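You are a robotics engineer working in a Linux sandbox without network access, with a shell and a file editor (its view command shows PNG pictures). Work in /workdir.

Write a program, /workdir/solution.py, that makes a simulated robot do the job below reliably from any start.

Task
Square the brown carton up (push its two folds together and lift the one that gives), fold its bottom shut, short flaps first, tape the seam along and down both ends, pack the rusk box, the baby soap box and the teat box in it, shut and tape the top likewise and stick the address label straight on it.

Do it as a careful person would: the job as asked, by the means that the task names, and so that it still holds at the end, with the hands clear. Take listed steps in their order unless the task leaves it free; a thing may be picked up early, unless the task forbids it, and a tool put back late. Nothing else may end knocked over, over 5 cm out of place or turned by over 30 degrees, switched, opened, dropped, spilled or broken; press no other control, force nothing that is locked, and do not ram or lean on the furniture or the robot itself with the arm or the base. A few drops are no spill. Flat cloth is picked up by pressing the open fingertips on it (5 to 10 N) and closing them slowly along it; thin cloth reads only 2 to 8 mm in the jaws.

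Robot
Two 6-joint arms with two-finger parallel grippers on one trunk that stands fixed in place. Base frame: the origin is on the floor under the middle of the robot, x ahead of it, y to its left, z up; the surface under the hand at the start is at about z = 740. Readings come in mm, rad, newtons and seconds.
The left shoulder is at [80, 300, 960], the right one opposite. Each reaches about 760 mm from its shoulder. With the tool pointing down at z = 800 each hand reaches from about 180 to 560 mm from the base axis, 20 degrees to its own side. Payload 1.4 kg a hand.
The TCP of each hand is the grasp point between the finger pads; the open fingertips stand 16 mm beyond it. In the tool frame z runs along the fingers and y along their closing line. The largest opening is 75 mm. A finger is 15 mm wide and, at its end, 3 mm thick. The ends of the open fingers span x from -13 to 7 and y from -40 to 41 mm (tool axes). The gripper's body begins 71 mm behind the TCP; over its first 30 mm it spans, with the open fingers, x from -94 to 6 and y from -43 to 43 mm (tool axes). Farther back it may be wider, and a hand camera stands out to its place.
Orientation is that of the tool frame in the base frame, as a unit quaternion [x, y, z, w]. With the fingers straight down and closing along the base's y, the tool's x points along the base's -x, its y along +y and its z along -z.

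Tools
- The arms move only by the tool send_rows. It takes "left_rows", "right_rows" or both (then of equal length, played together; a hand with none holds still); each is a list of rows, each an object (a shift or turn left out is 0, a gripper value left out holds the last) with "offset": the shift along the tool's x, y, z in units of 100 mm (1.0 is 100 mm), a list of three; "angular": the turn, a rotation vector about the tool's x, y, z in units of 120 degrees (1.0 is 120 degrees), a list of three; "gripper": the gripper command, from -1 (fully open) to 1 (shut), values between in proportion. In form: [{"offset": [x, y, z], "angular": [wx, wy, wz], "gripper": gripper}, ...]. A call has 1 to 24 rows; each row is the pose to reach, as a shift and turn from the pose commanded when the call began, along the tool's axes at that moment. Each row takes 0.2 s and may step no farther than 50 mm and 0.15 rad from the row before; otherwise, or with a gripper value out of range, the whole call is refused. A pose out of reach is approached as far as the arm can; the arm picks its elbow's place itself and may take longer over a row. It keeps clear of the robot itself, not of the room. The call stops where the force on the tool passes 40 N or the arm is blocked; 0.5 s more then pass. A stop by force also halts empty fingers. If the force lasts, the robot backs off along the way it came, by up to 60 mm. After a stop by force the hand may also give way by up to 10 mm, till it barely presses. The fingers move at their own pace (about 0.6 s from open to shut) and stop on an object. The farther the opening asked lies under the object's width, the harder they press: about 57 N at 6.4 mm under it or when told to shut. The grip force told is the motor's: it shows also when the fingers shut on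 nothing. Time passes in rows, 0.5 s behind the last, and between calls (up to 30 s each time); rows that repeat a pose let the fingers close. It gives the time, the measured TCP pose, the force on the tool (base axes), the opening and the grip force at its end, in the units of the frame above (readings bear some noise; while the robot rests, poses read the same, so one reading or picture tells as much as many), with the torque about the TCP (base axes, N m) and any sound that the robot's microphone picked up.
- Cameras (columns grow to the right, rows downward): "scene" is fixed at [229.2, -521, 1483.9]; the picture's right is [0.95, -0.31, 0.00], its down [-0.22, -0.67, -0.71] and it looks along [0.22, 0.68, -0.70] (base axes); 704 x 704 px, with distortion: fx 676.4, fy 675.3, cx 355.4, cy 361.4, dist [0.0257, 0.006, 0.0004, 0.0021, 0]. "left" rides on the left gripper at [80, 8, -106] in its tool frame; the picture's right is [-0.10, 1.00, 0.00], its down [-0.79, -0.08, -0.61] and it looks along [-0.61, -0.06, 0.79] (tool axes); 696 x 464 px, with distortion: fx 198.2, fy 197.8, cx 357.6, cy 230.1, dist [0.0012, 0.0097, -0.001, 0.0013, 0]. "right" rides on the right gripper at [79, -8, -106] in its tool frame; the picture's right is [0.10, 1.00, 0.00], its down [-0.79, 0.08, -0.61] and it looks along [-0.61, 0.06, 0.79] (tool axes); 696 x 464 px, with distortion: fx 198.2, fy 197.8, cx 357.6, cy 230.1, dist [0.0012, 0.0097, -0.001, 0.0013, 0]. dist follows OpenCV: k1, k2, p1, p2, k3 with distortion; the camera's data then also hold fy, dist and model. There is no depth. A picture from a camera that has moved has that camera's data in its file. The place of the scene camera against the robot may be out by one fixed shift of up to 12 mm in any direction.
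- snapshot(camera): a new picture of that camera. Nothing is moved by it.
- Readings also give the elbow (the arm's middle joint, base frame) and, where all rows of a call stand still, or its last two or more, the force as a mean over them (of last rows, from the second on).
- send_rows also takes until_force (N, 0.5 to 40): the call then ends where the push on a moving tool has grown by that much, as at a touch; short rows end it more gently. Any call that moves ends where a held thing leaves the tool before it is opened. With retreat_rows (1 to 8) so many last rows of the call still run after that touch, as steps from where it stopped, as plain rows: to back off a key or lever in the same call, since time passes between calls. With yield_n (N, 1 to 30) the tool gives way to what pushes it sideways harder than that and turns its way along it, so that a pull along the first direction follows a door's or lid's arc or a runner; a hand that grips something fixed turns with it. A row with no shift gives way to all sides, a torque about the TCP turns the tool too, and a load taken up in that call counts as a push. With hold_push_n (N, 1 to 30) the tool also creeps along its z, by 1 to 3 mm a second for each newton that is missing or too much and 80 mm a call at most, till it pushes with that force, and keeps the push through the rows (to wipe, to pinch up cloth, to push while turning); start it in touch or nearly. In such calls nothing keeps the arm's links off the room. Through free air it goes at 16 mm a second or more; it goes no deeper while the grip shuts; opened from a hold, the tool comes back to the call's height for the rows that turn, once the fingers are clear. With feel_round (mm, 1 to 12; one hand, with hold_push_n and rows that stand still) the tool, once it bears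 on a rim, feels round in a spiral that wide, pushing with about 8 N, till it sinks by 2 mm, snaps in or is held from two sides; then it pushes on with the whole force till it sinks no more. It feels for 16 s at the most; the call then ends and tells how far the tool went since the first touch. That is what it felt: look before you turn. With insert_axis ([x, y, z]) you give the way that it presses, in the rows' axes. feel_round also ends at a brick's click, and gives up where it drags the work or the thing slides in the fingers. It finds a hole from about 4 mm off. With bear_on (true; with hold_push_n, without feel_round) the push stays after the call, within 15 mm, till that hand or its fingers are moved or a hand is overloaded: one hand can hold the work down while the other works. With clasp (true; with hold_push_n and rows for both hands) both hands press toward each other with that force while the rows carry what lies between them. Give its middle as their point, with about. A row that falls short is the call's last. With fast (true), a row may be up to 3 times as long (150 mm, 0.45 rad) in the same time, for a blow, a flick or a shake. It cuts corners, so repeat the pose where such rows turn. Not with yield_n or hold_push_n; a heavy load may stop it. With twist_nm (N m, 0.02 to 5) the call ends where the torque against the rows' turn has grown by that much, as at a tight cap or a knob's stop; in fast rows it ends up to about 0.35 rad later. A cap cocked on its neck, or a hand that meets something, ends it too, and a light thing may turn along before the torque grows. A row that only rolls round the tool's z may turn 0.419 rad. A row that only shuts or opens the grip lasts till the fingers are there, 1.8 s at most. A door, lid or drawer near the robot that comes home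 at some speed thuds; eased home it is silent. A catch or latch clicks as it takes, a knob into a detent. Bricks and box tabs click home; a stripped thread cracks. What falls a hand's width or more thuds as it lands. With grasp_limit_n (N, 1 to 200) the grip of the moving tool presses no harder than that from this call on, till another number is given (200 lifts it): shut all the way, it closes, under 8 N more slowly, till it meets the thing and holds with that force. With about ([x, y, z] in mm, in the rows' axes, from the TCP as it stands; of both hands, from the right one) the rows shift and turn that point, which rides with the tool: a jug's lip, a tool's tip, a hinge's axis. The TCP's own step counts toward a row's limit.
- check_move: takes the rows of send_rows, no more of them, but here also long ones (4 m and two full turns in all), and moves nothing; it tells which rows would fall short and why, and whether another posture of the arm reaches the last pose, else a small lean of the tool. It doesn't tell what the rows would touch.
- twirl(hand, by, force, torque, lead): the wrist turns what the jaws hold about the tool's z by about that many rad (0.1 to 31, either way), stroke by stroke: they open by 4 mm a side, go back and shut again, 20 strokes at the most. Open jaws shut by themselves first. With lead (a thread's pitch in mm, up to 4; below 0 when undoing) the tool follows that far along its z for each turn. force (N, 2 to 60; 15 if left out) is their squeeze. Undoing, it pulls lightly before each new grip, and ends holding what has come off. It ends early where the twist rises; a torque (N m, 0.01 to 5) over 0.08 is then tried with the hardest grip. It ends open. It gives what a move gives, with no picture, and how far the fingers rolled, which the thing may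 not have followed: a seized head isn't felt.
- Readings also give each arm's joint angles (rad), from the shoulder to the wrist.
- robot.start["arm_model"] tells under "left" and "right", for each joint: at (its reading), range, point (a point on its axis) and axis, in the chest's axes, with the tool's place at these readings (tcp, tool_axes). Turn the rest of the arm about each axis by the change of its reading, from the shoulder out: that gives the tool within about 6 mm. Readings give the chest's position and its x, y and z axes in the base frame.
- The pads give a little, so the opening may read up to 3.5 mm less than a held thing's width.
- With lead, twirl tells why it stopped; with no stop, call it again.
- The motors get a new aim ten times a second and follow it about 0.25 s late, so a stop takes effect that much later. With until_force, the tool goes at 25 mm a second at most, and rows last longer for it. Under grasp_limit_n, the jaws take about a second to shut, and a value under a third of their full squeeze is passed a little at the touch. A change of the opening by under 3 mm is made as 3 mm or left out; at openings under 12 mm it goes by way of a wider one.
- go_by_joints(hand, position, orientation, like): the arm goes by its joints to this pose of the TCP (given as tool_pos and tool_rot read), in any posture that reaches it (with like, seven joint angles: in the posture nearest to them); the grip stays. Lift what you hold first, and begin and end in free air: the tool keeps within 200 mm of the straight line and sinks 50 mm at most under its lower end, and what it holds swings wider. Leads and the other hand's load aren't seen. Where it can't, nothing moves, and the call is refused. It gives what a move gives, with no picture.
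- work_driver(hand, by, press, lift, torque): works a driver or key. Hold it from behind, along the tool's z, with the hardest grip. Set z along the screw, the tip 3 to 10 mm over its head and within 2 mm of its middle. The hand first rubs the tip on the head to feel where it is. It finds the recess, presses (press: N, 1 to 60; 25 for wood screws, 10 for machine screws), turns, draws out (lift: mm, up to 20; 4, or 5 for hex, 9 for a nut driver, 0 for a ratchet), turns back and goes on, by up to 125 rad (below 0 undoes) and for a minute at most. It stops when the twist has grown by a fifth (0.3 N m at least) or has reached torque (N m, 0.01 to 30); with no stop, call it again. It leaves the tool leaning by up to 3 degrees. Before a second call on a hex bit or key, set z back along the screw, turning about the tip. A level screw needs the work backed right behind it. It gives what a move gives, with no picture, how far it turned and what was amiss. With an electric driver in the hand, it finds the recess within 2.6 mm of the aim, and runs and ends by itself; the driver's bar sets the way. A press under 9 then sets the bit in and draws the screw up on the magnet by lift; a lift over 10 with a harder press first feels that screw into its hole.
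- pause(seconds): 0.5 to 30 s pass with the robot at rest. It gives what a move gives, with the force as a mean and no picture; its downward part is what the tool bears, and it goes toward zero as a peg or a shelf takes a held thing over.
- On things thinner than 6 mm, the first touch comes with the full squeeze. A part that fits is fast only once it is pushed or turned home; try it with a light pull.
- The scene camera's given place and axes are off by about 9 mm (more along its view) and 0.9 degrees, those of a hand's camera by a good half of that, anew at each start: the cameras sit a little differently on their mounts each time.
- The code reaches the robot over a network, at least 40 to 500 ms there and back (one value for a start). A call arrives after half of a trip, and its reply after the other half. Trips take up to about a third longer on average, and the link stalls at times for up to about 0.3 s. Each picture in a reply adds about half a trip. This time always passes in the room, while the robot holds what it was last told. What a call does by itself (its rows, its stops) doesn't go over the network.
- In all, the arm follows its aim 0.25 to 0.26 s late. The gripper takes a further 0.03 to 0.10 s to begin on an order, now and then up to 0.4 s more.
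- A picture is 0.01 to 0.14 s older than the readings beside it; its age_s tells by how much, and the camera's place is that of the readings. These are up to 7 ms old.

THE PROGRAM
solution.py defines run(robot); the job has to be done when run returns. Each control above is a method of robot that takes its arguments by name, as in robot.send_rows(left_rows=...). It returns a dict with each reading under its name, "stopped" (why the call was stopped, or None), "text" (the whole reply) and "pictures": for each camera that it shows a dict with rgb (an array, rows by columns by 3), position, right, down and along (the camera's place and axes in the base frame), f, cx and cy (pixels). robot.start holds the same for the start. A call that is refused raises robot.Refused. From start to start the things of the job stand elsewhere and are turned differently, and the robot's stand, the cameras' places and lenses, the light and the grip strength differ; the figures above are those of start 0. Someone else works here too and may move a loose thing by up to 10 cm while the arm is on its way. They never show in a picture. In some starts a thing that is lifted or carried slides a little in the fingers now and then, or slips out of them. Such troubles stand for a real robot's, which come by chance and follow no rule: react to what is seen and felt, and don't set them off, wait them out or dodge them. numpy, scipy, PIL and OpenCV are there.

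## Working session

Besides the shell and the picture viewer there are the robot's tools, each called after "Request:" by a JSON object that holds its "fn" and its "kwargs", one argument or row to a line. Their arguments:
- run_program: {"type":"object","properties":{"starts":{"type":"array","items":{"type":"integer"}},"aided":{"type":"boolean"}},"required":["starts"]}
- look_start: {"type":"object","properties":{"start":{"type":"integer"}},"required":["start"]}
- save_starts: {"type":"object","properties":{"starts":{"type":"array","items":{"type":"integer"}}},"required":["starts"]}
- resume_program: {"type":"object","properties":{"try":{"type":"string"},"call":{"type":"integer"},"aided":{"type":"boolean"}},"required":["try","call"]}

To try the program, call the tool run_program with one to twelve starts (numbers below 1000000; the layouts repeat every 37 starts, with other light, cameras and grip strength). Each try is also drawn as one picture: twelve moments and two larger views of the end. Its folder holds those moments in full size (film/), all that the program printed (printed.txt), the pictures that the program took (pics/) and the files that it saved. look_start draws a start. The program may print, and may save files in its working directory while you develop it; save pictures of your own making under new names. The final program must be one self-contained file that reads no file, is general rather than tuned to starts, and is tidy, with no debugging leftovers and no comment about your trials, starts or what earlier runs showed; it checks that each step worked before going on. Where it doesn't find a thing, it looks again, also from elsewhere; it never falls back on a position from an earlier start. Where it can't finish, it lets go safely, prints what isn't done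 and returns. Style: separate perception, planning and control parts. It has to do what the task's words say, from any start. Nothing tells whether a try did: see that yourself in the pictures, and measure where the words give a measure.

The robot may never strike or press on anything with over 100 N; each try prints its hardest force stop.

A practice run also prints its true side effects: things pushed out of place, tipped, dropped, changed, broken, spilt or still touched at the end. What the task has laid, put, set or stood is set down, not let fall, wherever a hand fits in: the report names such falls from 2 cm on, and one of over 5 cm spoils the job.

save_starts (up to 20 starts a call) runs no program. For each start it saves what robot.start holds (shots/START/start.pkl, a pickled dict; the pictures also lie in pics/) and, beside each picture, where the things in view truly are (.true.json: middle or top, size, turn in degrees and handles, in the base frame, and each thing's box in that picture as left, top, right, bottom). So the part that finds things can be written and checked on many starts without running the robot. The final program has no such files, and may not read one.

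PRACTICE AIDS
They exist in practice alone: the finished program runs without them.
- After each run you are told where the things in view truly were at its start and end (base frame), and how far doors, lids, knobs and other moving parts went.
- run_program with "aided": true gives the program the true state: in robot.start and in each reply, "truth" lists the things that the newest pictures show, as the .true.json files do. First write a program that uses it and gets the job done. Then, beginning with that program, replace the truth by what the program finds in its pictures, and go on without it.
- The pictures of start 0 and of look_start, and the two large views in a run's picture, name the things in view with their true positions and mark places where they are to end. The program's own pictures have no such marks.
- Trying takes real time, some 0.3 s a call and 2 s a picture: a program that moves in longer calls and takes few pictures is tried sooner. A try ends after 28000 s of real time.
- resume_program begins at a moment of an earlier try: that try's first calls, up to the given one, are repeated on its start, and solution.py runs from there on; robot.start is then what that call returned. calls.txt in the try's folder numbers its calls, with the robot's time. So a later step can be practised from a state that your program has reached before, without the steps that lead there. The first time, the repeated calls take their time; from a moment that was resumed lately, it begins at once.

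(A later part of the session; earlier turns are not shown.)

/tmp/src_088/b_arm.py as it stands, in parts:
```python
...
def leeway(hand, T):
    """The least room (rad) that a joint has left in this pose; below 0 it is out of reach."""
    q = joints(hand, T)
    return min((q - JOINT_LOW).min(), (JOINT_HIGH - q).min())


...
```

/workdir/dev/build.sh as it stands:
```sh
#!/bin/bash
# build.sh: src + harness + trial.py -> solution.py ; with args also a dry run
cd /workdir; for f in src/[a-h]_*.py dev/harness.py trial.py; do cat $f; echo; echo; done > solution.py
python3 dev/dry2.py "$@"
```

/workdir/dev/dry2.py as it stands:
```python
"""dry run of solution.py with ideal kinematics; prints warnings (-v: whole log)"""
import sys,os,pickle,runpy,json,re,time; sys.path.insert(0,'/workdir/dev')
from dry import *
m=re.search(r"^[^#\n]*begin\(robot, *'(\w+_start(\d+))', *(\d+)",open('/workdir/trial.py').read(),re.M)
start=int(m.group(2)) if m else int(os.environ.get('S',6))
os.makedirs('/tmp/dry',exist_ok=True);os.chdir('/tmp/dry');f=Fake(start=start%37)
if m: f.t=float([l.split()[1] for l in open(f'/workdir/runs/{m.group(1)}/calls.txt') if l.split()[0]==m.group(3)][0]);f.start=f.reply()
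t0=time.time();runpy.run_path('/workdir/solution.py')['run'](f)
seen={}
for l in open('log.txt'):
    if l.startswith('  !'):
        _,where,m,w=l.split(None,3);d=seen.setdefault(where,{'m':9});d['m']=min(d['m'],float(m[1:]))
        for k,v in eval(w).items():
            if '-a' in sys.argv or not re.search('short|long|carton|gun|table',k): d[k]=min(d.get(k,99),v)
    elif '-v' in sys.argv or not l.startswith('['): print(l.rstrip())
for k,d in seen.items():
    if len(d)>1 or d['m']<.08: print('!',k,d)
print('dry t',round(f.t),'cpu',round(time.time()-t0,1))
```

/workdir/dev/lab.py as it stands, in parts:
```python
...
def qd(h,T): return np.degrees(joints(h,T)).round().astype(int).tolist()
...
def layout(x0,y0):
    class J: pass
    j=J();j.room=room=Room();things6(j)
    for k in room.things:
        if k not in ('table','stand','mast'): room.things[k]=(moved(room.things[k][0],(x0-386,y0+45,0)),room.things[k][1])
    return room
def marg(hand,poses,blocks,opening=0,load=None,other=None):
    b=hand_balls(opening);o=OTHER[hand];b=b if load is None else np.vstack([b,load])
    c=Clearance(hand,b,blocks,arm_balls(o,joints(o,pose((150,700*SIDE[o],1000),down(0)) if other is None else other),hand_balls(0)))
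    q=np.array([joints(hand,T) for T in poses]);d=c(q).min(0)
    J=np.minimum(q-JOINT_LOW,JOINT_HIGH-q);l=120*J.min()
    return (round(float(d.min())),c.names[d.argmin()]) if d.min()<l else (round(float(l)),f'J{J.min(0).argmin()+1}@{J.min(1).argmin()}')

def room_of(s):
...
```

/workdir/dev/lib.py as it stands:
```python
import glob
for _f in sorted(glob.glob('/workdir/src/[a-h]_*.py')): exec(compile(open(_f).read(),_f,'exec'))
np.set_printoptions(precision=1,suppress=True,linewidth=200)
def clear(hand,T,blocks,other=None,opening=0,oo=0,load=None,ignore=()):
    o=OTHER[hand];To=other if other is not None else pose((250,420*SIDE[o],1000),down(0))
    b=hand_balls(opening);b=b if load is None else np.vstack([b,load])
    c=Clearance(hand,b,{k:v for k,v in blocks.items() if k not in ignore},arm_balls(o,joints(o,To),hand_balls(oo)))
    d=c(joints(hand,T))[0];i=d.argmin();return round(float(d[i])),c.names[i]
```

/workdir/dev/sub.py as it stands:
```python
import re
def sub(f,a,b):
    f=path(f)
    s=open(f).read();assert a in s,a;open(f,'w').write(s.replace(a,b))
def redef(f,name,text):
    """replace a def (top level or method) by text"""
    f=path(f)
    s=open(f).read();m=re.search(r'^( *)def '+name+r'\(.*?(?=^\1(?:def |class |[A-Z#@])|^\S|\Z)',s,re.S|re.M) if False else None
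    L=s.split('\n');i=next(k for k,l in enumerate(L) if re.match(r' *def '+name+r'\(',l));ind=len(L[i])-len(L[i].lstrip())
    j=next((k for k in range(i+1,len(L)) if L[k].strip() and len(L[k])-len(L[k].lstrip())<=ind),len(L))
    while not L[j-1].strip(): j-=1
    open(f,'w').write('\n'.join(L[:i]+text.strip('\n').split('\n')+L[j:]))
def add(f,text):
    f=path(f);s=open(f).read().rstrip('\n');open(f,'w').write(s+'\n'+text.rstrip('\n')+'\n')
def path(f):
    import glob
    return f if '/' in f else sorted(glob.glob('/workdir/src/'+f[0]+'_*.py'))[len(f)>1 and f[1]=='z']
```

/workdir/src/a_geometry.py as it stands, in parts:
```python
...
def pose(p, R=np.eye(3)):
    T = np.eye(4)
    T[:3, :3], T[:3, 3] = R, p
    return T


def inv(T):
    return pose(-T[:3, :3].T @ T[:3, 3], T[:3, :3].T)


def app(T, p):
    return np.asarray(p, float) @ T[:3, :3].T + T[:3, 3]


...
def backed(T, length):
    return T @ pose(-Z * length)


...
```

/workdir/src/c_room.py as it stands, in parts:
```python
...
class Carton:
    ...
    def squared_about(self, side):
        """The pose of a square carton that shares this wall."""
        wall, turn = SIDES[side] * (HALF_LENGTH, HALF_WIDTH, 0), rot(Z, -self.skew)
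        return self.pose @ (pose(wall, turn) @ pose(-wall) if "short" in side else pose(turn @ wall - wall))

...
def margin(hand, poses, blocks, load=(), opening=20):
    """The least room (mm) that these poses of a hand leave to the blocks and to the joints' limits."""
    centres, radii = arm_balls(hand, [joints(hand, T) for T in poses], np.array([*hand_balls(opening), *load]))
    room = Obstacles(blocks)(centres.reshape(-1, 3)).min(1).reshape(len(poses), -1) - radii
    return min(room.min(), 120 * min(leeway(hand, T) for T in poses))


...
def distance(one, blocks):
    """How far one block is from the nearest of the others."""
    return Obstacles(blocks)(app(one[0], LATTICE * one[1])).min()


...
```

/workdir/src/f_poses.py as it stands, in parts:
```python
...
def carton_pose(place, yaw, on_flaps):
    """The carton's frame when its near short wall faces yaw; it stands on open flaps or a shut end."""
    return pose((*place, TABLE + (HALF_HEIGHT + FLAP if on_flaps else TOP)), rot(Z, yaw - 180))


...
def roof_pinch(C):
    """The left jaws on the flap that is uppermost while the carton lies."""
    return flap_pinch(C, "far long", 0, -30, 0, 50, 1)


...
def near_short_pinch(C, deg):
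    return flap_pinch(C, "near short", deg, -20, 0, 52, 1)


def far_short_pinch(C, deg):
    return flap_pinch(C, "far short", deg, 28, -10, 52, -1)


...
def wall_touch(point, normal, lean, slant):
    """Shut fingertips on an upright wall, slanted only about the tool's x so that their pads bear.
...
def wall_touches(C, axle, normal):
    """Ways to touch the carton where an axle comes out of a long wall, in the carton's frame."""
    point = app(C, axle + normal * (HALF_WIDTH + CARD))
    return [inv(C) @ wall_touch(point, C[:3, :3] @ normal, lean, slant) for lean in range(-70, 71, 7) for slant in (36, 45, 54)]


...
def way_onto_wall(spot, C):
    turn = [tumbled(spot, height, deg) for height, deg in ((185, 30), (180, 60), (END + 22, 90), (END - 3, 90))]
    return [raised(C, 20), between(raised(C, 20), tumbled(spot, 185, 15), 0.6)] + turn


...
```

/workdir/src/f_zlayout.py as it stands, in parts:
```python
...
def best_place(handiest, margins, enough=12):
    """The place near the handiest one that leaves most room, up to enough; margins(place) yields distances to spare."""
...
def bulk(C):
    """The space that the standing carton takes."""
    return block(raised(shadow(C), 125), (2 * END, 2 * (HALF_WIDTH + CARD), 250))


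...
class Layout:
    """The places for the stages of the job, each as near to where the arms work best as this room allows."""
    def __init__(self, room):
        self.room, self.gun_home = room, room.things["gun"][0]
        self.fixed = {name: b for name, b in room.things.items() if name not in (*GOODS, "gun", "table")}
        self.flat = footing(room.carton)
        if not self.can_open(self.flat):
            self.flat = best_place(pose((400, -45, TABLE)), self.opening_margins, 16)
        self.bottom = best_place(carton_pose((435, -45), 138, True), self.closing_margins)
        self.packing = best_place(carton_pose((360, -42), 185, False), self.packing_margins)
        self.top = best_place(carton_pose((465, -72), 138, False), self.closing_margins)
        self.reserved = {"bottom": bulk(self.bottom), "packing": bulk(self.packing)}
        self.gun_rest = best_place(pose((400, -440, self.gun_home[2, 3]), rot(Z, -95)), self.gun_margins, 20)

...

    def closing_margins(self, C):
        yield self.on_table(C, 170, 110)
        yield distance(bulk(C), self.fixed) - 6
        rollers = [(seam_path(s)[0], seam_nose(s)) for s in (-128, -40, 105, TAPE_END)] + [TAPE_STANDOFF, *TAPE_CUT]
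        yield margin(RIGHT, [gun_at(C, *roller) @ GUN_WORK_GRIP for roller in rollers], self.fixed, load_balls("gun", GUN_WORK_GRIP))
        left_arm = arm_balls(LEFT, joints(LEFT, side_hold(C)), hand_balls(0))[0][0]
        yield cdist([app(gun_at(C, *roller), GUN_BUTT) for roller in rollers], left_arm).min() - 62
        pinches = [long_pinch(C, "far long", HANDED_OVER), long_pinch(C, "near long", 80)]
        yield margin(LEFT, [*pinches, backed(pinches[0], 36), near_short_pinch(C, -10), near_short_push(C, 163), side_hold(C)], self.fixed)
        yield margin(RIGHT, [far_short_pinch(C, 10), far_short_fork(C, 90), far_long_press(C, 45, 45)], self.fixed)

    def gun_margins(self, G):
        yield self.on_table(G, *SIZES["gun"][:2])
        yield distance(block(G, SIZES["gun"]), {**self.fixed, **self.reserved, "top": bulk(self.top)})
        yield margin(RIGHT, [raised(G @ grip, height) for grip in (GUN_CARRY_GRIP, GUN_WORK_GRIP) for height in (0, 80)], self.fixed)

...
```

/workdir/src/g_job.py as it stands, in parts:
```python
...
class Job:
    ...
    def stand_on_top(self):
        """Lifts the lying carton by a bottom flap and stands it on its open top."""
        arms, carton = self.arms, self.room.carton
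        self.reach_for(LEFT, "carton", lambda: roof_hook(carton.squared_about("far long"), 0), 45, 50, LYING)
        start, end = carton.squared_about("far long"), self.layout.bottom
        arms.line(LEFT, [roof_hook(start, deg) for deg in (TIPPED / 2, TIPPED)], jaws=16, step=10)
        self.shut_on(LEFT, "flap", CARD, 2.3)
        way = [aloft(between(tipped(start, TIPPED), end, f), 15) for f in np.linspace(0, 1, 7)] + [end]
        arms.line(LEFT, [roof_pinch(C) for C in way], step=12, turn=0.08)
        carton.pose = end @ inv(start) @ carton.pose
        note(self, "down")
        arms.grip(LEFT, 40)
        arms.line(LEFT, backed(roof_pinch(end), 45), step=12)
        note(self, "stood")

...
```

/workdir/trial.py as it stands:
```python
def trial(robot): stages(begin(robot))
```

```bash
cd /workdir/dev && cat > /tmp/q3.py <<'E'
import sys; sys.path.insert(0,'/workdir/dev')
from lab import *
import lib
lib.layout_note=lambda *a:0
r=room_of(1);L=Layout(r)
o=[]
for x in range(360,480,15):
    for y in range(-180,61,15):
      for h in range(113,150,5):
        C=carton_pose((x,y),h,1);m=[]
        for v in L.closing_margins(C):
            m.append(round(v))
            if v<0: break
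        else:
            way=[C@pose(-20*Y),*way_onto_wall(L.packing,C)];n=-Y;p=app(C,-10*Z+n*78.5)
            b=max((round(margin(RIGHT,[W@inv(C)@wall_touch(p,C[:3,:3]@n,l,s) for W in way],L.fixed,opening=0)),l,s) for l in range(-70,71,7) for s in (36,45,54))
            b2=max((round(margin(RIGHT,[W@inv(C)@wall_touch(p,C[:3,:3]@n,l,s) for W in way],L.fixed,opening=0)),l,s) for l in range(-70,71,7) for s in (62,))
            T=inv(C)@wall_touch(p,C[:3,:3]@n,*b[1:])
            o.append((min(m+[b[0]]),x,y,h,m,b,b2,marg(RIGHT,[W@T for W in way],L.fixed)))
print(*sorted(o)[::-1][:14],sep='\n');print()
E
time python3 /tmp/q3.py
```

```text
(11, 420, -150, 123, [158, 12, 11, 19, 32, 61], (14, -63, 54), (24, -70, 62), (14, 'stand'))
(6, 420, -150, 128, [162, 9, 9, 41, 26, 66], (6, -63, 54), (20, -70, 62), (6, 'J3@0'))
(3, 420, 0, 143, [55, 3, 9, 17, 3, 40], (26, -70, 54), (28, -70, 62), (26, 'stand'))
(3, 405, -165, 118, [155, 31, 14, 5, 35, 58], (3, -70, 54), (12, -70, 62), (3, 'stand'))
(3, 405, -180, 118, [166, 40, 5, 8, 30, 63], (3, -70, 54), (12, -70, 62), (3, 'stand'))
(2, 435, 15, 143, [55, 2, 24, 4, 7, 22], (35, -70, 54), (30, -70, 62), (35, 'J3@2'))
(2, 435, 0, 143, [66, 2, 24, 16, 8, 33], (34, -70, 54), (30, -70, 62), (34, 'J3@2'))
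(2, 420, 15, 143, [44, 8, 9, 5, 2, 32], (26, -70, 54), (28, -70, 62), (26, 'stand'))
(2, 420, -15, 143, [66, 2, 9, 29, 3, 46], (26, -70, 54), (28, -70, 62), (26, 'stand'))
(2, 420, -15, 138, [70, 2, 13, 7, 11, 41], (21, -70, 54), (24, -70, 62), (21, 'stand'))
(2, 420, -135, 128, [151, 2, 18, 38, 31, 63], (11, -63, 54), (22, -70, 62), (11, 'J3@0'))
(2, 420, -135, 123, [148, 2, 20, 16, 37, 59], (16, -70, 54), (24, -70, 62), (16, 'stand'))
(2, 405, -30, 133, [70, 2, 8, 2, 15, 45], (3, -70, 54), (8, -70, 62), (3, 'stand'))
(2, 405, -150, 118, [145, 27, 23, 2, 40, 53], (3, -70, 54), (12, -70, 62), (3, 'stand'))

real	0m22.360s
user	0m22.455s
sys	0m0.088s
```

```bash
cd /workdir && python3 - <<'E'
import sys; sys.path.insert(0,'/workdir/dev')
from sub import *
sub('fz','''        self.bottom = best_place(carton_pose((435, -45), 138, True), self.closing_margins)
        self.packing = best_place(carton_pose((360, -42), 185, False), self.packing_margins)
''','''        self.packing = best_place(carton_pose((360, -42), 185, False), self.packing_margins)
        self.bottom = best_place(carton_pose((435, -45), 138, True), self.turning_margins)
''')
sub('fz','''    def gun_margins(self, G):''','''    def turning_margins(self, C):
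        yield from self.closing_margins(C)
        way = [C @ pose(-20 * Y), *way_onto_wall(self.packing, C)]
        yield max(margin(RIGHT, [stage @ T for stage in way], self.fixed) for T in wall_touches(C, -10 * Z, -Y))

    def gun_margins(self, G):''')
E
for s in 1 33 6; do echo "#### $s"; S=$s dev/build.sh 2>&1 | grep -v -E '^(lowered|hub|table|==|pick|! (let_go|shut_on|take_l|stow:1935))' | cut -c1-220; done
```

```text
#### 1
Trying to stand it on its top: out of the left arm's reach
Trying to stand it on its top: out of the left arm's reach
Trying to stand it on its top: out of the left arm's reach
Trying to stand it on its top: out of the left arm's reach
place open [370,-30] 180 [32,19,22,31]
place pack [360,-42] 185 [85,27]
place turn [420,-150] 123 [158,12,11,19,32,61,14]
place clos [390,-102] 123 [103,11,7,12,17,48]
place gun_ [265,-440] 50 [273,24,32]
place marg [465,200] 58 [31,27,28]
place marg [630,230] 70 [125,36,36]
TROUBLE @111 out of the left arm's reach stand_on_top:1684 line:615 lines:612 checked:2174 play:577 command:274
TROUBLE @120 out of the left arm's reach stand_on_top:1684 line:615 lines:612 checked:2174 play:577 command:274
TROUBLE @130 out of the left arm's reach stand_on_top:1684 line:615 lines:612 checked:2174 play:577 command:274
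TROUBLE @139 out of the left arm's reach stand_on_top:1684 line:615 lines:612 checked:2174 play:577 command:274
FAIL gave up stand it on its top
! set_down:1546 {'m': 0.24, 'l:rusk box': -3, 'l:baby soap box': 0}
! reach_for:1517 {'m': 0.41, 'l:baby soap box': 7}
! stand_on_top:1684 {'m': -0.34}
dry t 293 cpu 27.8
#### 33
place open [430,-75] 170 [18,35,66,45]
place pack [375,-72] 185 [17,82]
place turn [435,-60] 138 [12,46,28,41,18,52,25]
place clos [435,-87] 128 [28,17,16,17,23,61]
place gun_ [355,-410] 75 [160,20,59]
place marg [540,140] 39 [34,31,37]
place marg [630,140] 47 [103,3,4]
! set_down:1544 {'m': 0.03, 'l:teat box': 8, 'l:rusk box': 4}
! set_down:1546 {'m': 0.01, 'l:rusk box': -3, 'l:baby soap box': 1}
! reach_for:1517 {'m': 0.13, 'l:baby soap box': 5}
! set_down:1543 {'m': 0.03, 'r:other arm': 8}
! carry:1705 {'m': -0.01}
! roll_tape:1813 {'m': 0.15, 'r:other arm': 5}
! roll_over_edge:1827 {'m': 0.38, 'r:other arm': 0}
! tape_seam:1865 {'m': 0.17, 'r:other arm': 3}
! tape_seam:1868 {'m': 0.65, 'l:other arm': 7}
! pick:1924 {'m': 0.13, 'l:baby soap box': 2, 'l:teat box': 8}
! stow:1932 {'m': 0.22, 'l:rusk box': -13}
! stick_label:1991 {'m': 0.51, 'l:other arm': 6}
dry t 988 cpu 22.7
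#### 6
place pack [360,-42] 185 [122,72]
place turn [435,-45] 138 [135,64,28,30,17,48,30]
place clos [465,-72] 133 [167,36,13,30,25,71]
place gun_ [400,-440] 85 [124,85,47]
! reach_for:1517 {'m': 0.39, 'l:baby soap box': 7}
! carry:1705 {'m': 0.03}
! roll_tape:1813 {'m': 0.11, 'r:other arm': 1}
! roll_over_edge:1827 {'m': 0.37, 'r:other arm': -6}
! stow:1932 {'m': 0.33, 'l:rusk box': 2}
! stick_label:1991 {'m': 0.49, 'l:other arm': 6}
dry t 924 cpu 16.4
```

```bash
cd /workdir && python3 - <<'E'
import sys; sys.path.insert(0,'/workdir/dev')
from sub import *
sub('fz','''        self.top = best_place''','''        self.standing = best_place(self.bottom, self.standing_margins)
        self.top = best_place''')
sub('fz','''    def closing_margins(self, C):''','''    def standing_margins(self, C):
        yield distance(bulk(C), self.fixed) - 12
        yield margin(LEFT, [roof_pinch(C), backed(roof_pinch(C), 45), backed(near_short_pinch(C, 0), 45)], self.fixed)
        yield margin(RIGHT, [backed(far_short_pinch(C, 0), 45)], self.fixed)

    def closing_margins(self, C):''')
sub('fz','''self.reserved = {"bottom": bulk(self.bottom), "packing": bulk(self.packing)}''','''self.reserved = {"standing": bulk(self.standing), "bottom": bulk(self.bottom), "packing": bulk(self.packing)}''')
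sub('g','''carton.squared_about("far long"), self.layout.bottom''','''carton.squared_about("far long"), self.layout.standing''')
E
for s in 1 33 6; do echo "#### $s"; S=$s dev/build.sh 2>&1 | grep -v -E '^(lowered|hub|table|==|pick|! (let_go|shut_on|take_l|stow:1941|roll_|stick))' | cut -c1-220; done
```

```text
#### 1
place open [370,-30] 180 [32,19,22,31]
place pack [360,-42] 185 [85,27]
place turn [420,-150] 123 [158,12,11,19,32,61,14]
place stan [375,-75] 108 [25,12,70]
place clos [390,-102] 123 [103,11,7,12,17,48]
place gun_ [265,-440] 50 [273,24,32]
place marg [465,200] 58 [31,27,28]
place marg [630,230] 70 [125,36,36]
! set_down:1552 {'m': 0.24, 'l:rusk box': -3, 'l:baby soap box': 0}
! reach_for:1523 {'m': 0.26, 'l:baby soap box': 7}
! tape_seam:1871 {'m': 0.2, 'r:other arm': -30}
! tape_seam:1874 {'m': 0.7, 'l:other arm': -17}
! set_down:1549 {'m': 0.36, 'r:other arm': -14}
! stow:1938 {'m': 0.33, 'l:rusk box': -2}
dry t 991 cpu 30.9
#### 33
place open [430,-75] 170 [18,35,66,45]
place pack [375,-72] 185 [17,82]
place turn [435,-60] 138 [12,46,28,41,18,52,25]
place stan [435,-15] 118 [52,12,63]
place clos [435,-87] 128 [28,17,16,17,23,61]
place gun_ [355,-410] 75 [160,20,59]
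place marg [555,155] 54 [31,39,31]
place marg [630,140] 52 [99,5,9]
! set_down:1550 {'m': 0.12, 'l:teat box': 5}
! set_down:1552 {'m': 0.11, 'l:rusk box': -3, 'l:baby soap box': 1}
! reach_for:1523 {'m': 0.15, 'l:baby soap box': 5, 'l:rusk box': 6}
! tape_seam:1871 {'m': 0.17, 'r:other arm': 3}
! tape_seam:1874 {'m': 0.65, 'l:other arm': 7}
! stow:1938 {'m': 0.22, 'l:rusk box': -13}
! pick:1930 {'m': 0.16, 'l:teat box': 5}
dry t 987 cpu 25.4
#### 6
place pack [360,-42] 185 [122,72]
place turn [435,-45] 138 [135,64,28,30,17,48,30]
place stan [435,-15] 118 [21,12,63]
place clos [465,-72] 133 [167,36,13,30,25,71]
place gun_ [400,-440] 85 [124,85,47]
! reach_for:1523 {'m': 0.39, 'l:baby soap box': 7}
! stow:1938 {'m': 0.33, 'l:rusk box': 2}
dry t 910 cpu 18.9
```

```bash
cd /workdir/dev && cat > /tmp/q4.py <<'E'
import sys; sys.path.insert(0,'/workdir/dev')
from lab import *
for spot,h in (((435,-45),138),((435,-15),118),((420,-90),123),((390,-90),123),((420,-150),123)):
    C=carton_pose(spot,h,1)
    print(spot,h,[(round(120*leeway(LEFT,T)),qd(LEFT,T)) for T in (roof_pinch(C),backed(roof_pinch(C),45),near_short_pinch(C,0),backed(near_short_pinch(C,0),45))])
E
python3 /tmp/q4.py
```

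```text
(435, -45) 138 [(69, [33, 36, 59, 55, 86, -8]), (55, [33, 32, 57, 62, 85, -8]), (4, [46, 30, 66, 86, 110, 94]), (-23, [48, 34, 49, 99, 110, 96])]
(435, -15) 118 [(49, [29, 43, 46, 64, 74, -29]), (32, [28, 41, 41, 73, 74, -31]), (34, [37, 21, 78, 72, 108, 63]), (12, [39, 22, 68, 82, 108, 65])]
(420, -90) 123 [(38, [38, 52, 32, 68, 80, -17]), (26, [37, 49, 27, 76, 80, -18]), (10, [48, 33, 60, 83, 110, 80]), (-17, [50, 37, 44, 96, 110, 82])]
(390, -90) 123 [(60, [40, 41, 51, 59, 81, -15]), (46, [39, 37, 48, 66, 81, -16]), (14, [51, 28, 68, 81, 110, 83]), (-12, [53, 31, 54, 94, 110, 86])]
(420, -150) 123 [(-32, [43, 62, -2, 90, 83, -13]), (-33, [42, 58, -2, 95, 83, -13]), (-28, [53, 55, 22, 102, 110, 85]), (-73, [54, 55, 1, 123, 110, 87])]
```

```bash
cd /workdir && python3 - <<'E'
import sys; sys.path.insert(0,'/workdir/dev')
from sub import *
sub('fz','''backed(near_short_pinch(C, 0), 45)], self.fixed)
        yield margin(RIGHT, [backed(far_short_pinch(C, 0), 45)], self.fixed)''','''near_short_pinch(C, -4)], self.fixed)''')
E
for s in 1 6; do echo "#### $s"; S=$s dev/build.sh 2>&1 | grep -v -E '^(lowered|hub|table|==|pick|! (let_go|shut_on|take_l|stow:1940|roll_|stick))' | cut -c1-220; done
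```

```text
#### 1
place open [370,-30] 180 [32,19,22,31]
place pack [360,-42] 185 [85,27]
place turn [420,-150] 123 [158,12,11,19,32,61,14]
place stan [390,-120] 123 [13,20]
place clos [390,-102] 123 [103,11,7,12,17,48]
place gun_ [265,-440] 50 [273,24,32]
place marg [465,200] 58 [31,27,28]
place marg [630,230] 70 [125,36,36]
! set_down:1551 {'m': 0.24, 'l:rusk box': -3, 'l:baby soap box': 0}
! reach_for:1522 {'m': 0.26, 'l:baby soap box': 7}
! carry:1710 {'m': 0.03}
! tape_seam:1870 {'m': 0.2, 'r:other arm': -30}
! tape_seam:1873 {'m': 0.7, 'l:other arm': -17}
! set_down:1548 {'m': 0.36, 'r:other arm': -14}
! stow:1937 {'m': 0.33, 'l:rusk box': -2}
dry t 990 cpu 34.6
#### 6
place pack [360,-42] 185 [122,72]
place turn [435,-45] 138 [135,64,28,30,17,48,30]
place stan [435,-45] 138 [58,18]
place clos [465,-72] 133 [167,36,13,30,25,71]
place gun_ [400,-440] 85 [124,85,47]
! reach_for:1522 {'m': 0.39, 'l:baby soap box': 7}
! carry:1710 {'m': 0.03}
! stow:1937 {'m': 0.33, 'l:rusk box': 2}
dry t 924 cpu 17.2
```

Request:
{"fn": "run_program", "kwargs": {
  "starts": [1,15,33,3,5,20],
  "aided": true
}}

```text
start 1: the program ran to its end; ended at 296 s after 124 calls; force stops 0; side effects: baby soap on the floor; baby soap was dropped, not set down; baby soap box was let fall 92 cm into its place; picture: runs/088_start1/film.png
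truly, at the start (base frame, mm): brown carton middle [312.0, -163.0, 742.0], turned -135.0 degrees; rusk box middle [385.0, 76.0, 760.0], turned -127.0 degrees; brown carton inside top [280.0, -132.0, 818.0], turned -135.0 degrees; baby soap box middle [467.0, -15.0, 756.0], turned -135.0 degrees; teat box middle [554.0, 120.0, 760.0], turned -138.0 degrees; address label middle [573.0, -92.0, 815.0], turned -135.0 degrees; brown carton front top flap middle [375.0, -226.0, 742.0], turned to 0.0 degrees (shut 90.0, open 0.0); brown carton left top flap middle [397.0, -199.0, 748.0], turned to 0.0 degrees (shut 90.0, open 0.0); brown carton left wall middle [337.0, -139.0, 748.0], turned to 2.0 degrees (shut 90.0, open 0.0); brown carton back top flap middle [269.0, -332.0, 751.0], turned to 0.0 degrees (shut 90.0, open 0.0); brown carton back wall middle [206.0, -269.0, 751.0], turned to 178.0 degrees (shut 90.0, open 0.0); brown carton left bottom flap middle [277.0, -79.0, 748.0], turned to 0.0 degrees (shut 90.0, open 0.0); brown carton front bottom flap middle [249.0, -101.0, 742.0], turned to 0.0 degrees (shut 90.0, open 0.0); brown carton back bottom flap middle [143.0, -207.0, 751.0], turned to 0.0 degrees (shut 90.0, open 0.0); carton leaflet middle [518.0, -472.0, 873.0], turned -134.0 degrees; label feeder middle [591.0, -110.0, 777.0], turned -135.0 degrees
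truly, at the end (base frame, mm): brown carton middle [312.0, -163.0, 742.0], turned -135.0 degrees; rusk box middle [482.0, 204.0, 760.0], turned -127.0 degrees; brown carton inside top [280.0, -132.0, 818.0], turned -135.0 degrees; teat box middle [554.0, 120.0, 760.0], turned -138.0 degrees; address label middle [573.0, -92.0, 815.0], turned -135.0 degrees; carton leaflet middle [518.0, -472.0, 873.0], turned -134.0 degrees; brown carton back top flap middle [269.0, -332.0, 751.0], turned to 0.0 degrees (shut 90.0, open 0.0); brown carton front top flap middle [375.0, -226.0, 742.0], turned to 0.0 degrees (shut 90.0, open 0.0); brown carton left top flap middle [397.0, -199.0, 748.0], turned to 0.0 degrees (shut 90.0, open 0.0); brown carton back wall middle [206.0, -269.0, 751.0], turned to 178.0 degrees (shut 90.0, open 0.0); brown carton left wall middle [337.0, -139.0, 748.0], turned to 2.0 degrees (shut 90.0, open 0.0); brown carton back bottom flap middle [143.0, -207.0, 751.0], turned to 0.0 degrees (shut 90.0, open 0.0); brown carton front bottom flap middle [249.0, -101.0, 742.0], turned to 0.0 degrees (shut 90.0, open 0.0); brown carton left bottom flap middle [277.0, -79.0, 748.0], turned to 0.0 degrees (shut 90.0, open 0.0); label feeder middle [591.0, -110.0, 777.0], turned -135.0 degrees; blue tape gun middle [44.0, -521.0, 769.0], turned -33.0 degrees
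truly, parts that move: brown carton front top flap turns from 90 (shut) to 0 (open) degrees: 0 at the start, 0 to 0 on the way, 0 at the end; brown carton left top flap turns from 90 (shut) to 0 (open) degrees: 0 at the start, 0 to 0 on the way, 0 at the end; brown carton left wall turns from 90 (shut) to 0 (open) degrees: 2 at the start, 2 to 2 on the way, 2 at the end; brown carton back top flap turns from 90 (shut) to 0 (open) degrees: 0 at the start, 0 to 0 on the way, 0 at the end; brown carton back wall turns from 90 (shut) to 0 (open) degrees: 178 at the start, 178 to 178 on the way, 178 at the end; brown carton left bottom flap turns from 90 (shut) to 0 (open) degrees: 0 at the start, 0 to 0 on the way, 0 at the end; brown carton front bottom flap turns from 90 (shut) to 0 (open) degrees: 0 at the start, 0 to 0 on the way, 0 at the end; brown carton back bottom flap turns from 90 (shut) to 0 (open) degrees: 0 at the start, 0 to 0 on the way, 0 at the end
Trying to make room: the jaws did not get the baby soap box
Trying to make room: the baby soap box is not to be seen
Trying to make room: the baby soap box is not to be seen
Trying to make room: the baby soap box is not to be seen

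start 15: the program ran to its end; ended at 359 s after 171 calls; force stops 0; side effects: none; picture: runs/088_start15/film.png
truly, at the start (base frame, mm): brown carton middle [312.0, -163.0, 742.0], turned -135.0 degrees; rusk box middle [395.0, 68.0, 760.0], turned -137.0 degrees; brown carton inside top [280.0, -132.0, 818.0], turned -135.0 degrees; baby soap box middle [467.0, -15.0, 756.0], turned -135.0 degrees; teat box middle [565.0, 126.0, 760.0], turned 120.0 degrees; address label middle [573.0, -92.0, 815.0], turned -135.0 degrees; brown carton left top flap middle [397.0, -199.0, 748.0], turned to 0.0 degrees (shut 90.0, open 0.0); brown carton front top flap middle [375.0, -226.0, 742.0], turned to 0.0 degrees (shut 90.0, open 0.0); brown carton left wall middle [337.0, -139.0, 748.0], turned to 2.0 degrees (shut 90.0, open 0.0); brown carton back top flap middle [269.0, -332.0, 751.0], turned to 0.0 degrees (shut 90.0, open 0.0); brown carton back wall middle [206.0, -269.0, 751.0], turned to 178.0 degrees (shut 90.0, open 0.0); brown carton left bottom flap middle [277.0, -79.0, 748.0], turned to 0.0 degrees (shut 90.0, open 0.0); brown carton front bottom flap middle [249.0, -101.0, 742.0], turned to 0.0 degrees (shut 90.0, open 0.0); brown carton back bottom flap middle [143.0, -207.0, 751.0], turned to 0.0 degrees (shut 90.0, open 0.0); carton leaflet middle [532.0, -455.0, 873.0], turned -136.0 degrees; label feeder middle [591.0, -110.0, 777.0], turned -135.0 degrees
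truly, at the end (base frame, mm): brown carton middle [322.0, -18.0, 866.0], turned -43.0 degrees; rusk box middle [467.0, 201.0, 760.0], turned -137.0 degrees; baby soap box middle [615.0, 245.0, 756.0], turned -126.0 degrees; teat box middle [565.0, 126.0, 760.0], turned 120.0 degrees; address label middle [573.0, -92.0, 815.0], turned -135.0 degrees; carton leaflet middle [532.0, -455.0, 873.0], turned -136.0 degrees; brown carton left bottom flap middle [301.0, 105.0, 951.0], turned to 0.0 degrees (shut 90.0, open 0.0); brown carton left wall middle [301.0, 105.0, 866.0], turned to 79.5 degrees (shut 90.0, open 0.0); brown carton back bottom flap middle [444.0, 74.0, 955.0], turned to 0.2 degrees (shut 90.0, open 0.0); brown carton left top flap middle [301.0, 105.0, 782.0], turned to 0.0 degrees (shut 90.0, open 0.0); brown carton back wall middle [444.0, 75.0, 866.0], turned to 100.5 degrees (shut 90.0, open 0.0); brown carton back top flap middle [444.0, 74.0, 778.0], turned to 0.0 degrees (shut 90.0, open 0.0); brown carton right bottom flap middle [465.0, -48.0, 951.0], turned to -0.0 degrees (shut 90.0, open 0.0); brown carton front bottom flap middle [322.0, -18.0, 955.0], turned to 0.1 degrees (shut 90.0, open 0.0); brown carton right wall middle [465.0, -48.0, 866.0], turned to 79.5 degrees (shut 90.0, open 0.0); brown carton right top flap middle [465.0, -48.0, 782.0], turned to 0.0 degrees (shut 90.0, open 0.0)
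truly, parts that move: brown carton left top flap turns from 90 (shut) to 0 (open) degrees: 0 at the start, 0 to 0 on the way, 0 at the end; brown carton front top flap turns from 90 (shut) to 0 (open) degrees: 0 at the start, 0 to 0.8 on the way, 0.8 at the end; brown carton left wall turns from 90 (shut) to 0 (open) degrees: 2 at the start, 2 to 135 on the way, 79.5 at the end; brown carton back top flap turns from 90 (shut) to 0 (open) degrees: 0 at the start, 0 to 0 on the way, 0 at the end; brown carton back wall turns from 90 (shut) to 0 (open) degrees: 178 at the start, 45 to 178 on the way, 100.5 at the end; brown carton left bottom flap turns from 90 (shut) to 0 (open) degrees: 0 at the start, 0 to 0 on the way, 0 at the end; brown carton front bottom flap turns from 90 (shut) to 0 (open) degrees: 0 at the start, 0 to 0.1 on the way, 0.1 at the end; brown carton back bottom flap turns from 90 (shut) to 0 (open) degrees: 0 at the start, -1.4 to 0.2 on the way, 0.2 at the end
Trying to make room: right hand out of reach, approached as far as the arm can: row 11 (row 11: the arm would meet the other arm; short by 16.0 mm and 0.105 rad
Trying to fetch the tape gun: right hand out of reach, approached as far as the arm can: row 4 (row 4: the arm would meet the robot's body; short by 4.0 mm and 0.0 rad
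Trying to fetch the tape gun: right hand out of reach, approached as far as the arm can: row 5 (row 5: the arm would meet the robot's body; short by 13.0 mm and 0.0 rad
Trying to fetch the tape gun: right hand out of reach, approached as far as the arm can: row 4 (row 4: the arm would meet the robot's body; short by 7.0 mm and 0.0 rad
Trying to fetch the tape gun: right hand out of reach, approached as far as the arm can: row 4 (row 4: the arm would meet the robot's body; short by 4.0 mm and 0.0 rad

start 33: the program ran to its end; ended at 198 s after 94 calls; force stops 0; side effects: none; picture: runs/088_start33/film.png
truly, at the start (base frame, mm): brown carton middle [382.0, -234.0, 742.0], turned -135.0 degrees; rusk box middle [457.0, -5.0, 760.0], turned -136.0 degrees; brown carton inside top [351.0, -203.0, 818.0], turned -135.0 degrees; baby soap box middle [542.0, -82.0, 756.0], turned -143.0 degrees; teat box middle [628.0, 58.0, 760.0], turned -152.0 degrees; address label middle [643.0, -163.0, 815.0], turned -135.0 degrees; brown carton left bottom flap middle [347.0, -149.0, 748.0], turned to 0.0 degrees (shut 90.0, open 0.0); brown carton front bottom flap middle [320.0, -171.0, 742.0], turned to 0.0 degrees (shut 90.0, open 0.0); brown carton left wall middle [407.0, -209.0, 748.0], turned to 2.0 degrees (shut 90.0, open 0.0); brown carton back bottom flap middle [214.0, -277.0, 751.0], turned to 0.0 degrees (shut 90.0, open 0.0); brown carton back wall middle [276.0, -340.0, 751.0], turned to 178.0 degrees (shut 90.0, open 0.0); brown carton left top flap middle [467.0, -269.0, 748.0], turned to 0.0 degrees (shut 90.0, open 0.0); brown carton front top flap middle [445.0, -297.0, 742.0], turned to 0.0 degrees (shut 90.0, open 0.0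); cooktop dial middle [550.0, 522.0, 887.0], turned to 210.0 degrees (shut 210.0, open 0.0); brown carton right bottom flap middle [192.0, -305.0, 744.0], turned to -0.0 degrees (shut 90.0, open 0.0); brown carton back top flap middle [339.0, -403.0, 751.0], turned to 0.0 degrees (shut 90.0, open 0.0)
truly, at the end (base frame, mm): brown carton middle [382.0, -234.0, 742.0], turned -135.0 degrees; rusk box middle [539.0, 154.0, 760.0], turned -126.0 degrees; brown carton inside top [351.0, -203.0, 818.0], turned -135.0 degrees; baby soap box middle [542.0, -82.0, 756.0], turned -143.0 degrees; teat box middle [628.0, 58.0, 760.0], turned -152.0 degrees; address label middle [643.0, -163.0, 815.0], turned -135.0 degrees; brown carton back top flap middle [339.0, -403.0, 751.0], turned to 0.0 degrees (shut 90.0, open 0.0); brown carton back wall middle [276.0, -340.0, 751.0], turned to 178.0 degrees (shut 90.0, open 0.0); brown carton front top flap middle [445.0, -297.0, 742.0], turned to 0.0 degrees (shut 90.0, open 0.0); brown carton left top flap middle [467.0, -269.0, 748.0], turned to 0.0 degrees (shut 90.0, open 0.0); brown carton left wall middle [407.0, -209.0, 748.0], turned to 2.0 degrees (shut 90.0, open 0.0); brown carton back bottom flap middle [214.0, -277.0, 751.0], turned to 0.0 degrees (shut 90.0, open 0.0); carton leaflet middle [598.0, -518.0, 873.0], turned -139.0 degrees; brown carton front bottom flap middle [320.0, -171.0, 742.0], turned to 0.0 degrees (shut 90.0, open 0.0); brown carton left bottom flap middle [347.0, -149.0, 748.0], turned to 0.0 degrees (shut 90.0, open 0.0); blue tape gun middle [114.0, -585.0, 769.0], turned -33.0 degrees
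truly, parts that move: brown carton left bottom flap turns from 90 (shut) to 0 (open) degrees: 0 at the start, 0 to 0 on the way, 0 at the end; brown carton front bottom flap turns from 90 (shut) to 0 (open) degrees: 0 at the start, 0 to 0 on the way, 0 at the end; brown carton left wall turns from 90 (shut) to 0 (open) degrees: 2 at the start, 2 to 2 on the way, 2 at the end; brown carton back bottom flap turns from 90 (shut) to 0 (open) degrees: 0 at the start, 0 to 0 on the way, 0 at the end; brown carton back wall turns from 90 (shut) to 0 (open) degrees: 178 at the start, 178 to 178 on the way, 178 at the end; brown carton left top flap turns from 90 (shut) to 0 (open) degrees: 0 at the start, 0 to 0 on the way, 0 at the end; brown carton front top flap turns from 90 (shut) to 0 (open) degrees: 0 at the start, 0 to 0 on the way, 0 at the end; cooktop dial turns from 210 (shut) to 0 (open) degrees: 210 at the start, 210 to 210 on the way, 210 at the end
Trying to make room: out of the left arm's reach
Trying to make room: out of the left arm's reach
Trying to make room: out of the left arm's reach
Trying to make room: out of the left arm's reach

start 3: the program ran to its end; ended at 1024 s after 546 calls; force stops 0; side effects: none; picture: runs/088_start3/film.png
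truly, at the start (base frame, mm): brown carton middle [430.0, -79.0, 742.0], turned -91.0 degrees; rusk box middle [347.0, 172.0, 760.0], turned -90.0 degrees; brown carton inside top [385.0, -78.0, 818.0], turned -91.0 degrees; baby soap box middle [446.0, 173.0, 756.0], turned -89.0 degrees; teat box middle [410.0, 361.0, 760.0], turned 100.0 degrees; address label middle [570.0, 190.0, 815.0], turned -90.0 degrees; brown carton left bottom flap middle [346.0, -42.0, 748.0], turned to 0.0 degrees (shut 90.0, open 0.0); brown carton front bottom flap middle [341.0, -78.0, 742.0], turned to 0.0 degrees (shut 90.0, open 0.0); brown carton left wall middle [430.0, -44.0, 748.0], turned to 2.0 degrees (shut 90.0, open 0.0); brown carton back bottom flap middle [339.0, -227.0, 751.0], turned to 0.0 degrees (shut 90.0, open 0.0); label feeder middle [596.0, 190.0, 777.0], turned -90.0 degrees; brown carton right bottom flap middle [342.0, -263.0, 744.0], turned to -0.0 degrees (shut 90.0, open 0.0); brown carton back wall middle [427.0, -229.0, 751.0], turned to 178.0 degrees (shut 90.0, open 0.0); brown carton left top flap middle [515.0, -45.0, 748.0], turned to 0.0 degrees (shut 90.0, open 0.0); brown carton right wall middle [427.0, -264.0, 744.0], turned to 2.0 degrees (shut 90.0, open 0.0); brown carton front top flap middle [519.0, -80.0, 742.0], turned to 0.0 degrees (shut 90.0, open 0.0)
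truly, at the end (base frame, mm): brown carton middle [415.0, -129.0, 792.0], turned 132.0 degrees; address label middle [451.0, -98.0, 845.0], turned -138.0 degrees; blue tape gun middle [463.0, -488.0, 769.0], turned -1.0 degrees; brown carton front top flap middle [443.0, -103.0, 843.0], turned to 90.3 degrees (shut 90.0, open 0.0); brown carton left top flap middle [520.0, -131.0, 839.0], turned to 89.9 degrees (shut 90.0, open 0.0); brown carton left wall middle [546.0, -159.0, 792.0], turned to 89.0 degrees (shut 90.0, open 0.0); brown carton front bottom flap middle [443.0, -103.0, 742.0], turned to 90.0 degrees (shut 90.0, open 0.0); label feeder middle [596.0, 190.0, 777.0], turned -90.0 degrees; brown carton back top flap middle [499.0, -49.0, 843.0], turned to 90.2 degrees (shut 90.0, open 0.0); brown carton right wall middle [396.0, 7.0, 792.0], turned to 89.0 degrees (shut 90.0, open 0.0); brown carton right top flap middle [422.0, -21.0, 839.0], turned to 90.0 degrees (shut 90.0, open 0.0); brown carton back wall middle [528.0, -24.0, 792.0], turned to 91.0 degrees (shut 90.0, open 0.0)
truly, parts that move: brown carton left bottom flap turns from 90 (shut) to 0 (open) degrees: 0 at the start, -8.5 to 158.5 on the way, 89.7 at the end; brown carton front bottom flap turns from 90 (shut) to 0 (open) degrees: 0 at the start, -1.5 to 90.3 on the way, 90 at the end; brown carton left wall turns from 90 (shut) to 0 (open) degrees: 2 at the start, 2 to 135 on the way, 89 at the end; brown carton back bottom flap turns from 90 (shut) to 0 (open) degrees: 0 at the start, -1 to 90.3 on the way, 90 at the end; brown carton right bottom flap turns from 90 (shut) to 0 (open) degrees: -0 at the start, -0 to 95.2 on the way, 89.7 at the end; brown carton back wall turns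 from 90 (shut) to 0 (open) degrees: 178 at the start, 45 to 178 on the way, 91 at the end; brown carton left top flap turns from 90 (shut) to 0 (open) degrees: 0 at the start, -1.1 to 94.4 on the way, 89.9 at the end; brown carton right wall turns from 90 (shut) to 0 (open) degrees: 2 at the start, 2 to 135 on the way, 89 at the end
Trying to pack the baby soap box: the jaws did not get the baby soap box
Trying to pack the baby soap box: out of the left arm's reach

start 5: the program ran to its end; ended at 1080 s after 544 calls; force stops 0; side effects: none; picture: runs/088_start5/film.png
truly, at the start (base frame, mm): rusk box middle [393.0, 224.0, 760.0], turned -94.0 degrees; brown carton inside top [441.0, 5.0, 818.0], turned -90.0 degrees; baby soap box middle [494.0, 225.0, 756.0], turned -89.0 degrees; teat box middle [442.0, 340.0, 760.0], turned -170.0 degrees; address label middle [620.0, 240.0, 815.0], turned -90.0 degrees; brown carton front bottom flap middle [397.0, 5.0, 742.0], turned to 0.0 degrees (shut 90.0, open 0.0); brown carton left bottom flap middle [401.0, 40.0, 748.0], turned to 0.0 degrees (shut 90.0, open 0.0); brown carton back bottom flap middle [397.0, -145.0, 751.0], turned to 0.0 degrees (shut 90.0, open 0.0); brown carton right bottom flap middle [401.0, -180.0, 744.0], turned to -0.0 degrees (shut 90.0, open 0.0); brown carton left wall middle [486.0, 40.0, 748.0], turned to 2.0 degrees (shut 90.0, open 0.0); brown carton back wall middle [486.0, -145.0, 751.0], turned to 178.0 degrees (shut 90.0, open 0.0); brown carton right wall middle [486.0, -180.0, 744.0], turned to 2.0 degrees (shut 90.0, open 0.0); brown carton left top flap middle [571.0, 40.0, 748.0], turned to 0.0 degrees (shut 90.0, open 0.0); brown carton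 front top flap middle [575.0, 5.0, 742.0], turned to 0.0 degrees (shut 90.0, open 0.0); label feeder middle [646.0, 240.0, 777.0], turned -90.0 degrees; brown carton back top flap middle [575.0, -145.0, 751.0], turned to 0.0 degrees (shut 90.0, open 0.0)
truly, at the end (base frame, mm): brown carton middle [418.0, -130.0, 792.0], turned 132.0 degrees; address label middle [459.0, -105.0, 845.0], turned -138.0 degrees; blue tape gun middle [534.0, -415.0, 769.0], turned 11.0 degrees; brown carton front top flap middle [447.0, -104.0, 843.0], turned to 90.3 degrees (shut 90.0, open 0.0); brown carton left top flap middle [523.0, -132.0, 839.0], turned to 89.9 degrees (shut 90.0, open 0.0); brown carton left wall middle [549.0, -159.0, 792.0], turned to 88.3 degrees (shut 90.0, open 0.0); brown carton front bottom flap middle [447.0, -104.0, 742.0], turned to 90.0 degrees (shut 90.0, open 0.0); brown carton back top flap middle [501.0, -49.0, 843.0], turned to 90.2 degrees (shut 90.0, open 0.0); brown carton right wall middle [399.0, 6.0, 792.0], turned to 88.3 degrees (shut 90.0, open 0.0); brown carton right top flap middle [425.0, -22.0, 839.0], turned to 90.0 degrees (shut 90.0, open 0.0); label feeder middle [646.0, 240.0, 777.0], turned -90.0 degrees; brown carton back wall middle [529.0, -24.0, 792.0], turned to 91.7 degrees (shut 90.0, open 0.0); cooktop dial middle [69.0, 659.0, 887.0], turned to 210.0 degrees (shut 210.0, open 0.0)
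truly, parts that move: brown carton front bottom flap turns from 90 (shut) to 0 (open) degrees: 0 at the start, -1.1 to 90.3 on the way, 90 at the end; brown carton left bottom flap turns from 90 (shut) to 0 (open) degrees: 0 at the start, -9.1 to 158.9 on the way, 89.7 at the end; brown carton back bottom flap turns from 90 (shut) to 0 (open) degrees: 0 at the start, -0.9 to 90.3 on the way, 90 at the end; brown carton right bottom flap turns from 90 (shut) to 0 (open) degrees: -0 at the start, -0 to 95 on the way, 89.7 at the end; brown carton left wall turns from 90 (shut) to 0 (open) degrees: 2 at the start, 2 to 135 on the way, 88.3 at the end; brown carton back wall turns from 90 (shut) to 0 (open) degrees: 178 at the start, 45 to 178 on the way, 91.7 at the end; brown carton right wall turns from 90 (shut) to 0 (open) degrees: 2 at the start, 2 to 135 on the way, 88.3 at the end; brown carton left top flap turns from 90 (shut) to 0 (open) degrees: 0 at the start, -1.2 to 90.7 on the way, 89.9 at the end
Trying to pack the baby soap box: the jaws did not get the baby soap box
Trying to pack the baby soap box: the jaws did not get the baby soap box

start 20: the program ran to its end; ended at 1044 s after 541 calls; force stops 0; side effects: none; picture: runs/088_start20/film.png
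truly, at the start (base frame, mm): brown carton middle [486.0, -45.0, 742.0], turned -90.0 degrees; rusk box middle [396.0, 170.0, 760.0], turned -90.0 degrees; brown carton inside top [441.0, -45.0, 818.0], turned -90.0 degrees; baby soap box middle [491.0, 170.0, 756.0], turned -90.0 degrees; teat box middle [499.0, 350.0, 760.0], turned 35.0 degrees; address label middle [620.0, 190.0, 815.0], turned -90.0 degrees; brown carton left bottom flap middle [401.0, -10.0, 748.0], turned to 0.0 degrees (shut 90.0, open 0.0); brown carton front bottom flap middle [397.0, -45.0, 742.0], turned to 0.0 degrees (shut 90.0, open 0.0); brown carton back bottom flap middle [397.0, -195.0, 751.0], turned to 0.0 degrees (shut 90.0, open 0.0); brown carton left wall middle [486.0, -10.0, 748.0], turned to 2.0 degrees (shut 90.0, open 0.0); brown carton right bottom flap middle [401.0, -230.0, 744.0], turned to -0.0 degrees (shut 90.0, open 0.0); label feeder middle [646.0, 190.0, 777.0], turned -90.0 degrees; brown carton back wall middle [486.0, -195.0, 751.0], turned to 178.0 degrees (shut 90.0, open 0.0); brown carton left top flap middle [571.0, -10.0, 748.0], turned to 0.0 degrees (shut 90.0, open 0.0); brown carton right wall middle [486.0, -230.0, 744.0], turned to 2.0 degrees (shut 90.0, open 0.0); brown carton front top flap middle [575.0, -45.0, 742.0], turned to 0.0 degrees (shut 90.0, open 0.0)
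truly, at the end (base frame, mm): brown carton middle [424.0, -129.0, 792.0], turned 133.0 degrees; address label middle [461.0, -99.0, 845.0], turned -137.0 degrees; blue tape gun middle [502.0, -491.0, 769.0], turned 16.0 degrees; brown carton front top flap middle [452.0, -103.0, 843.0], turned to 90.3 degrees (shut 90.0, open 0.0); brown carton left top flap middle [530.0, -130.0, 839.0], turned to 89.9 degrees (shut 90.0, open 0.0); brown carton left wall middle [556.0, -157.0, 792.0], turned to 89.0 degrees (shut 90.0, open 0.0); brown carton front bottom flap middle [452.0, -103.0, 742.0], turned to 90.0 degrees (shut 90.0, open 0.0); brown carton back top flap middle [507.0, -48.0, 843.0], turned to 90.2 degrees (shut 90.0, open 0.0); brown carton right top flap middle [430.0, -22.0, 839.0], turned to 90.0 degrees (shut 90.0, open 0.0); brown carton right wall middle [403.0, 6.0, 792.0], turned to 89.0 degrees (shut 90.0, open 0.0); label feeder middle [646.0, 190.0, 777.0], turned -90.0 degrees; brown carton back wall middle [535.0, -22.0, 792.0], turned to 91.0 degrees (shut 90.0, open 0.0)
truly, parts that move: brown carton left bottom flap turns from 90 (shut) to 0 (open) degrees: 0 at the start, -9.3 to 158.2 on the way, 89.7 at the end; brown carton front bottom flap turns from 90 (shut) to 0 (open) degrees: 0 at the start, -1.4 to 90.3 on the way, 90 at the end; brown carton back bottom flap turns from 90 (shut) to 0 (open) degrees: 0 at the start, -0.8 to 90.3 on the way, 90 at the end; brown carton left wall turns from 90 (shut) to 0 (open) degrees: 2 at the start, 2 to 135 on the way, 89 at the end; brown carton right bottom flap turns from 90 (shut) to 0 (open) degrees: -0 at the start, -0.2 to 91.6 on the way, 89.7 at the end; brown carton back wall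 turns from 90 (shut) to 0 (open) degrees: 178 at the start, 45 to 178 on the way, 91 at the end; brown carton left top flap turns from 90 (shut) to 0 (open) degrees: 0 at the start, -2.2 to 92.7 on the way, 89.9 at the end; brown carton right wall turns from 90 (shut) to 0 (open) degrees: 2 at the start, 2 to 135 on the way, 89 at the end
Trying to tape the top: the tape gun has slid in the jaws
```

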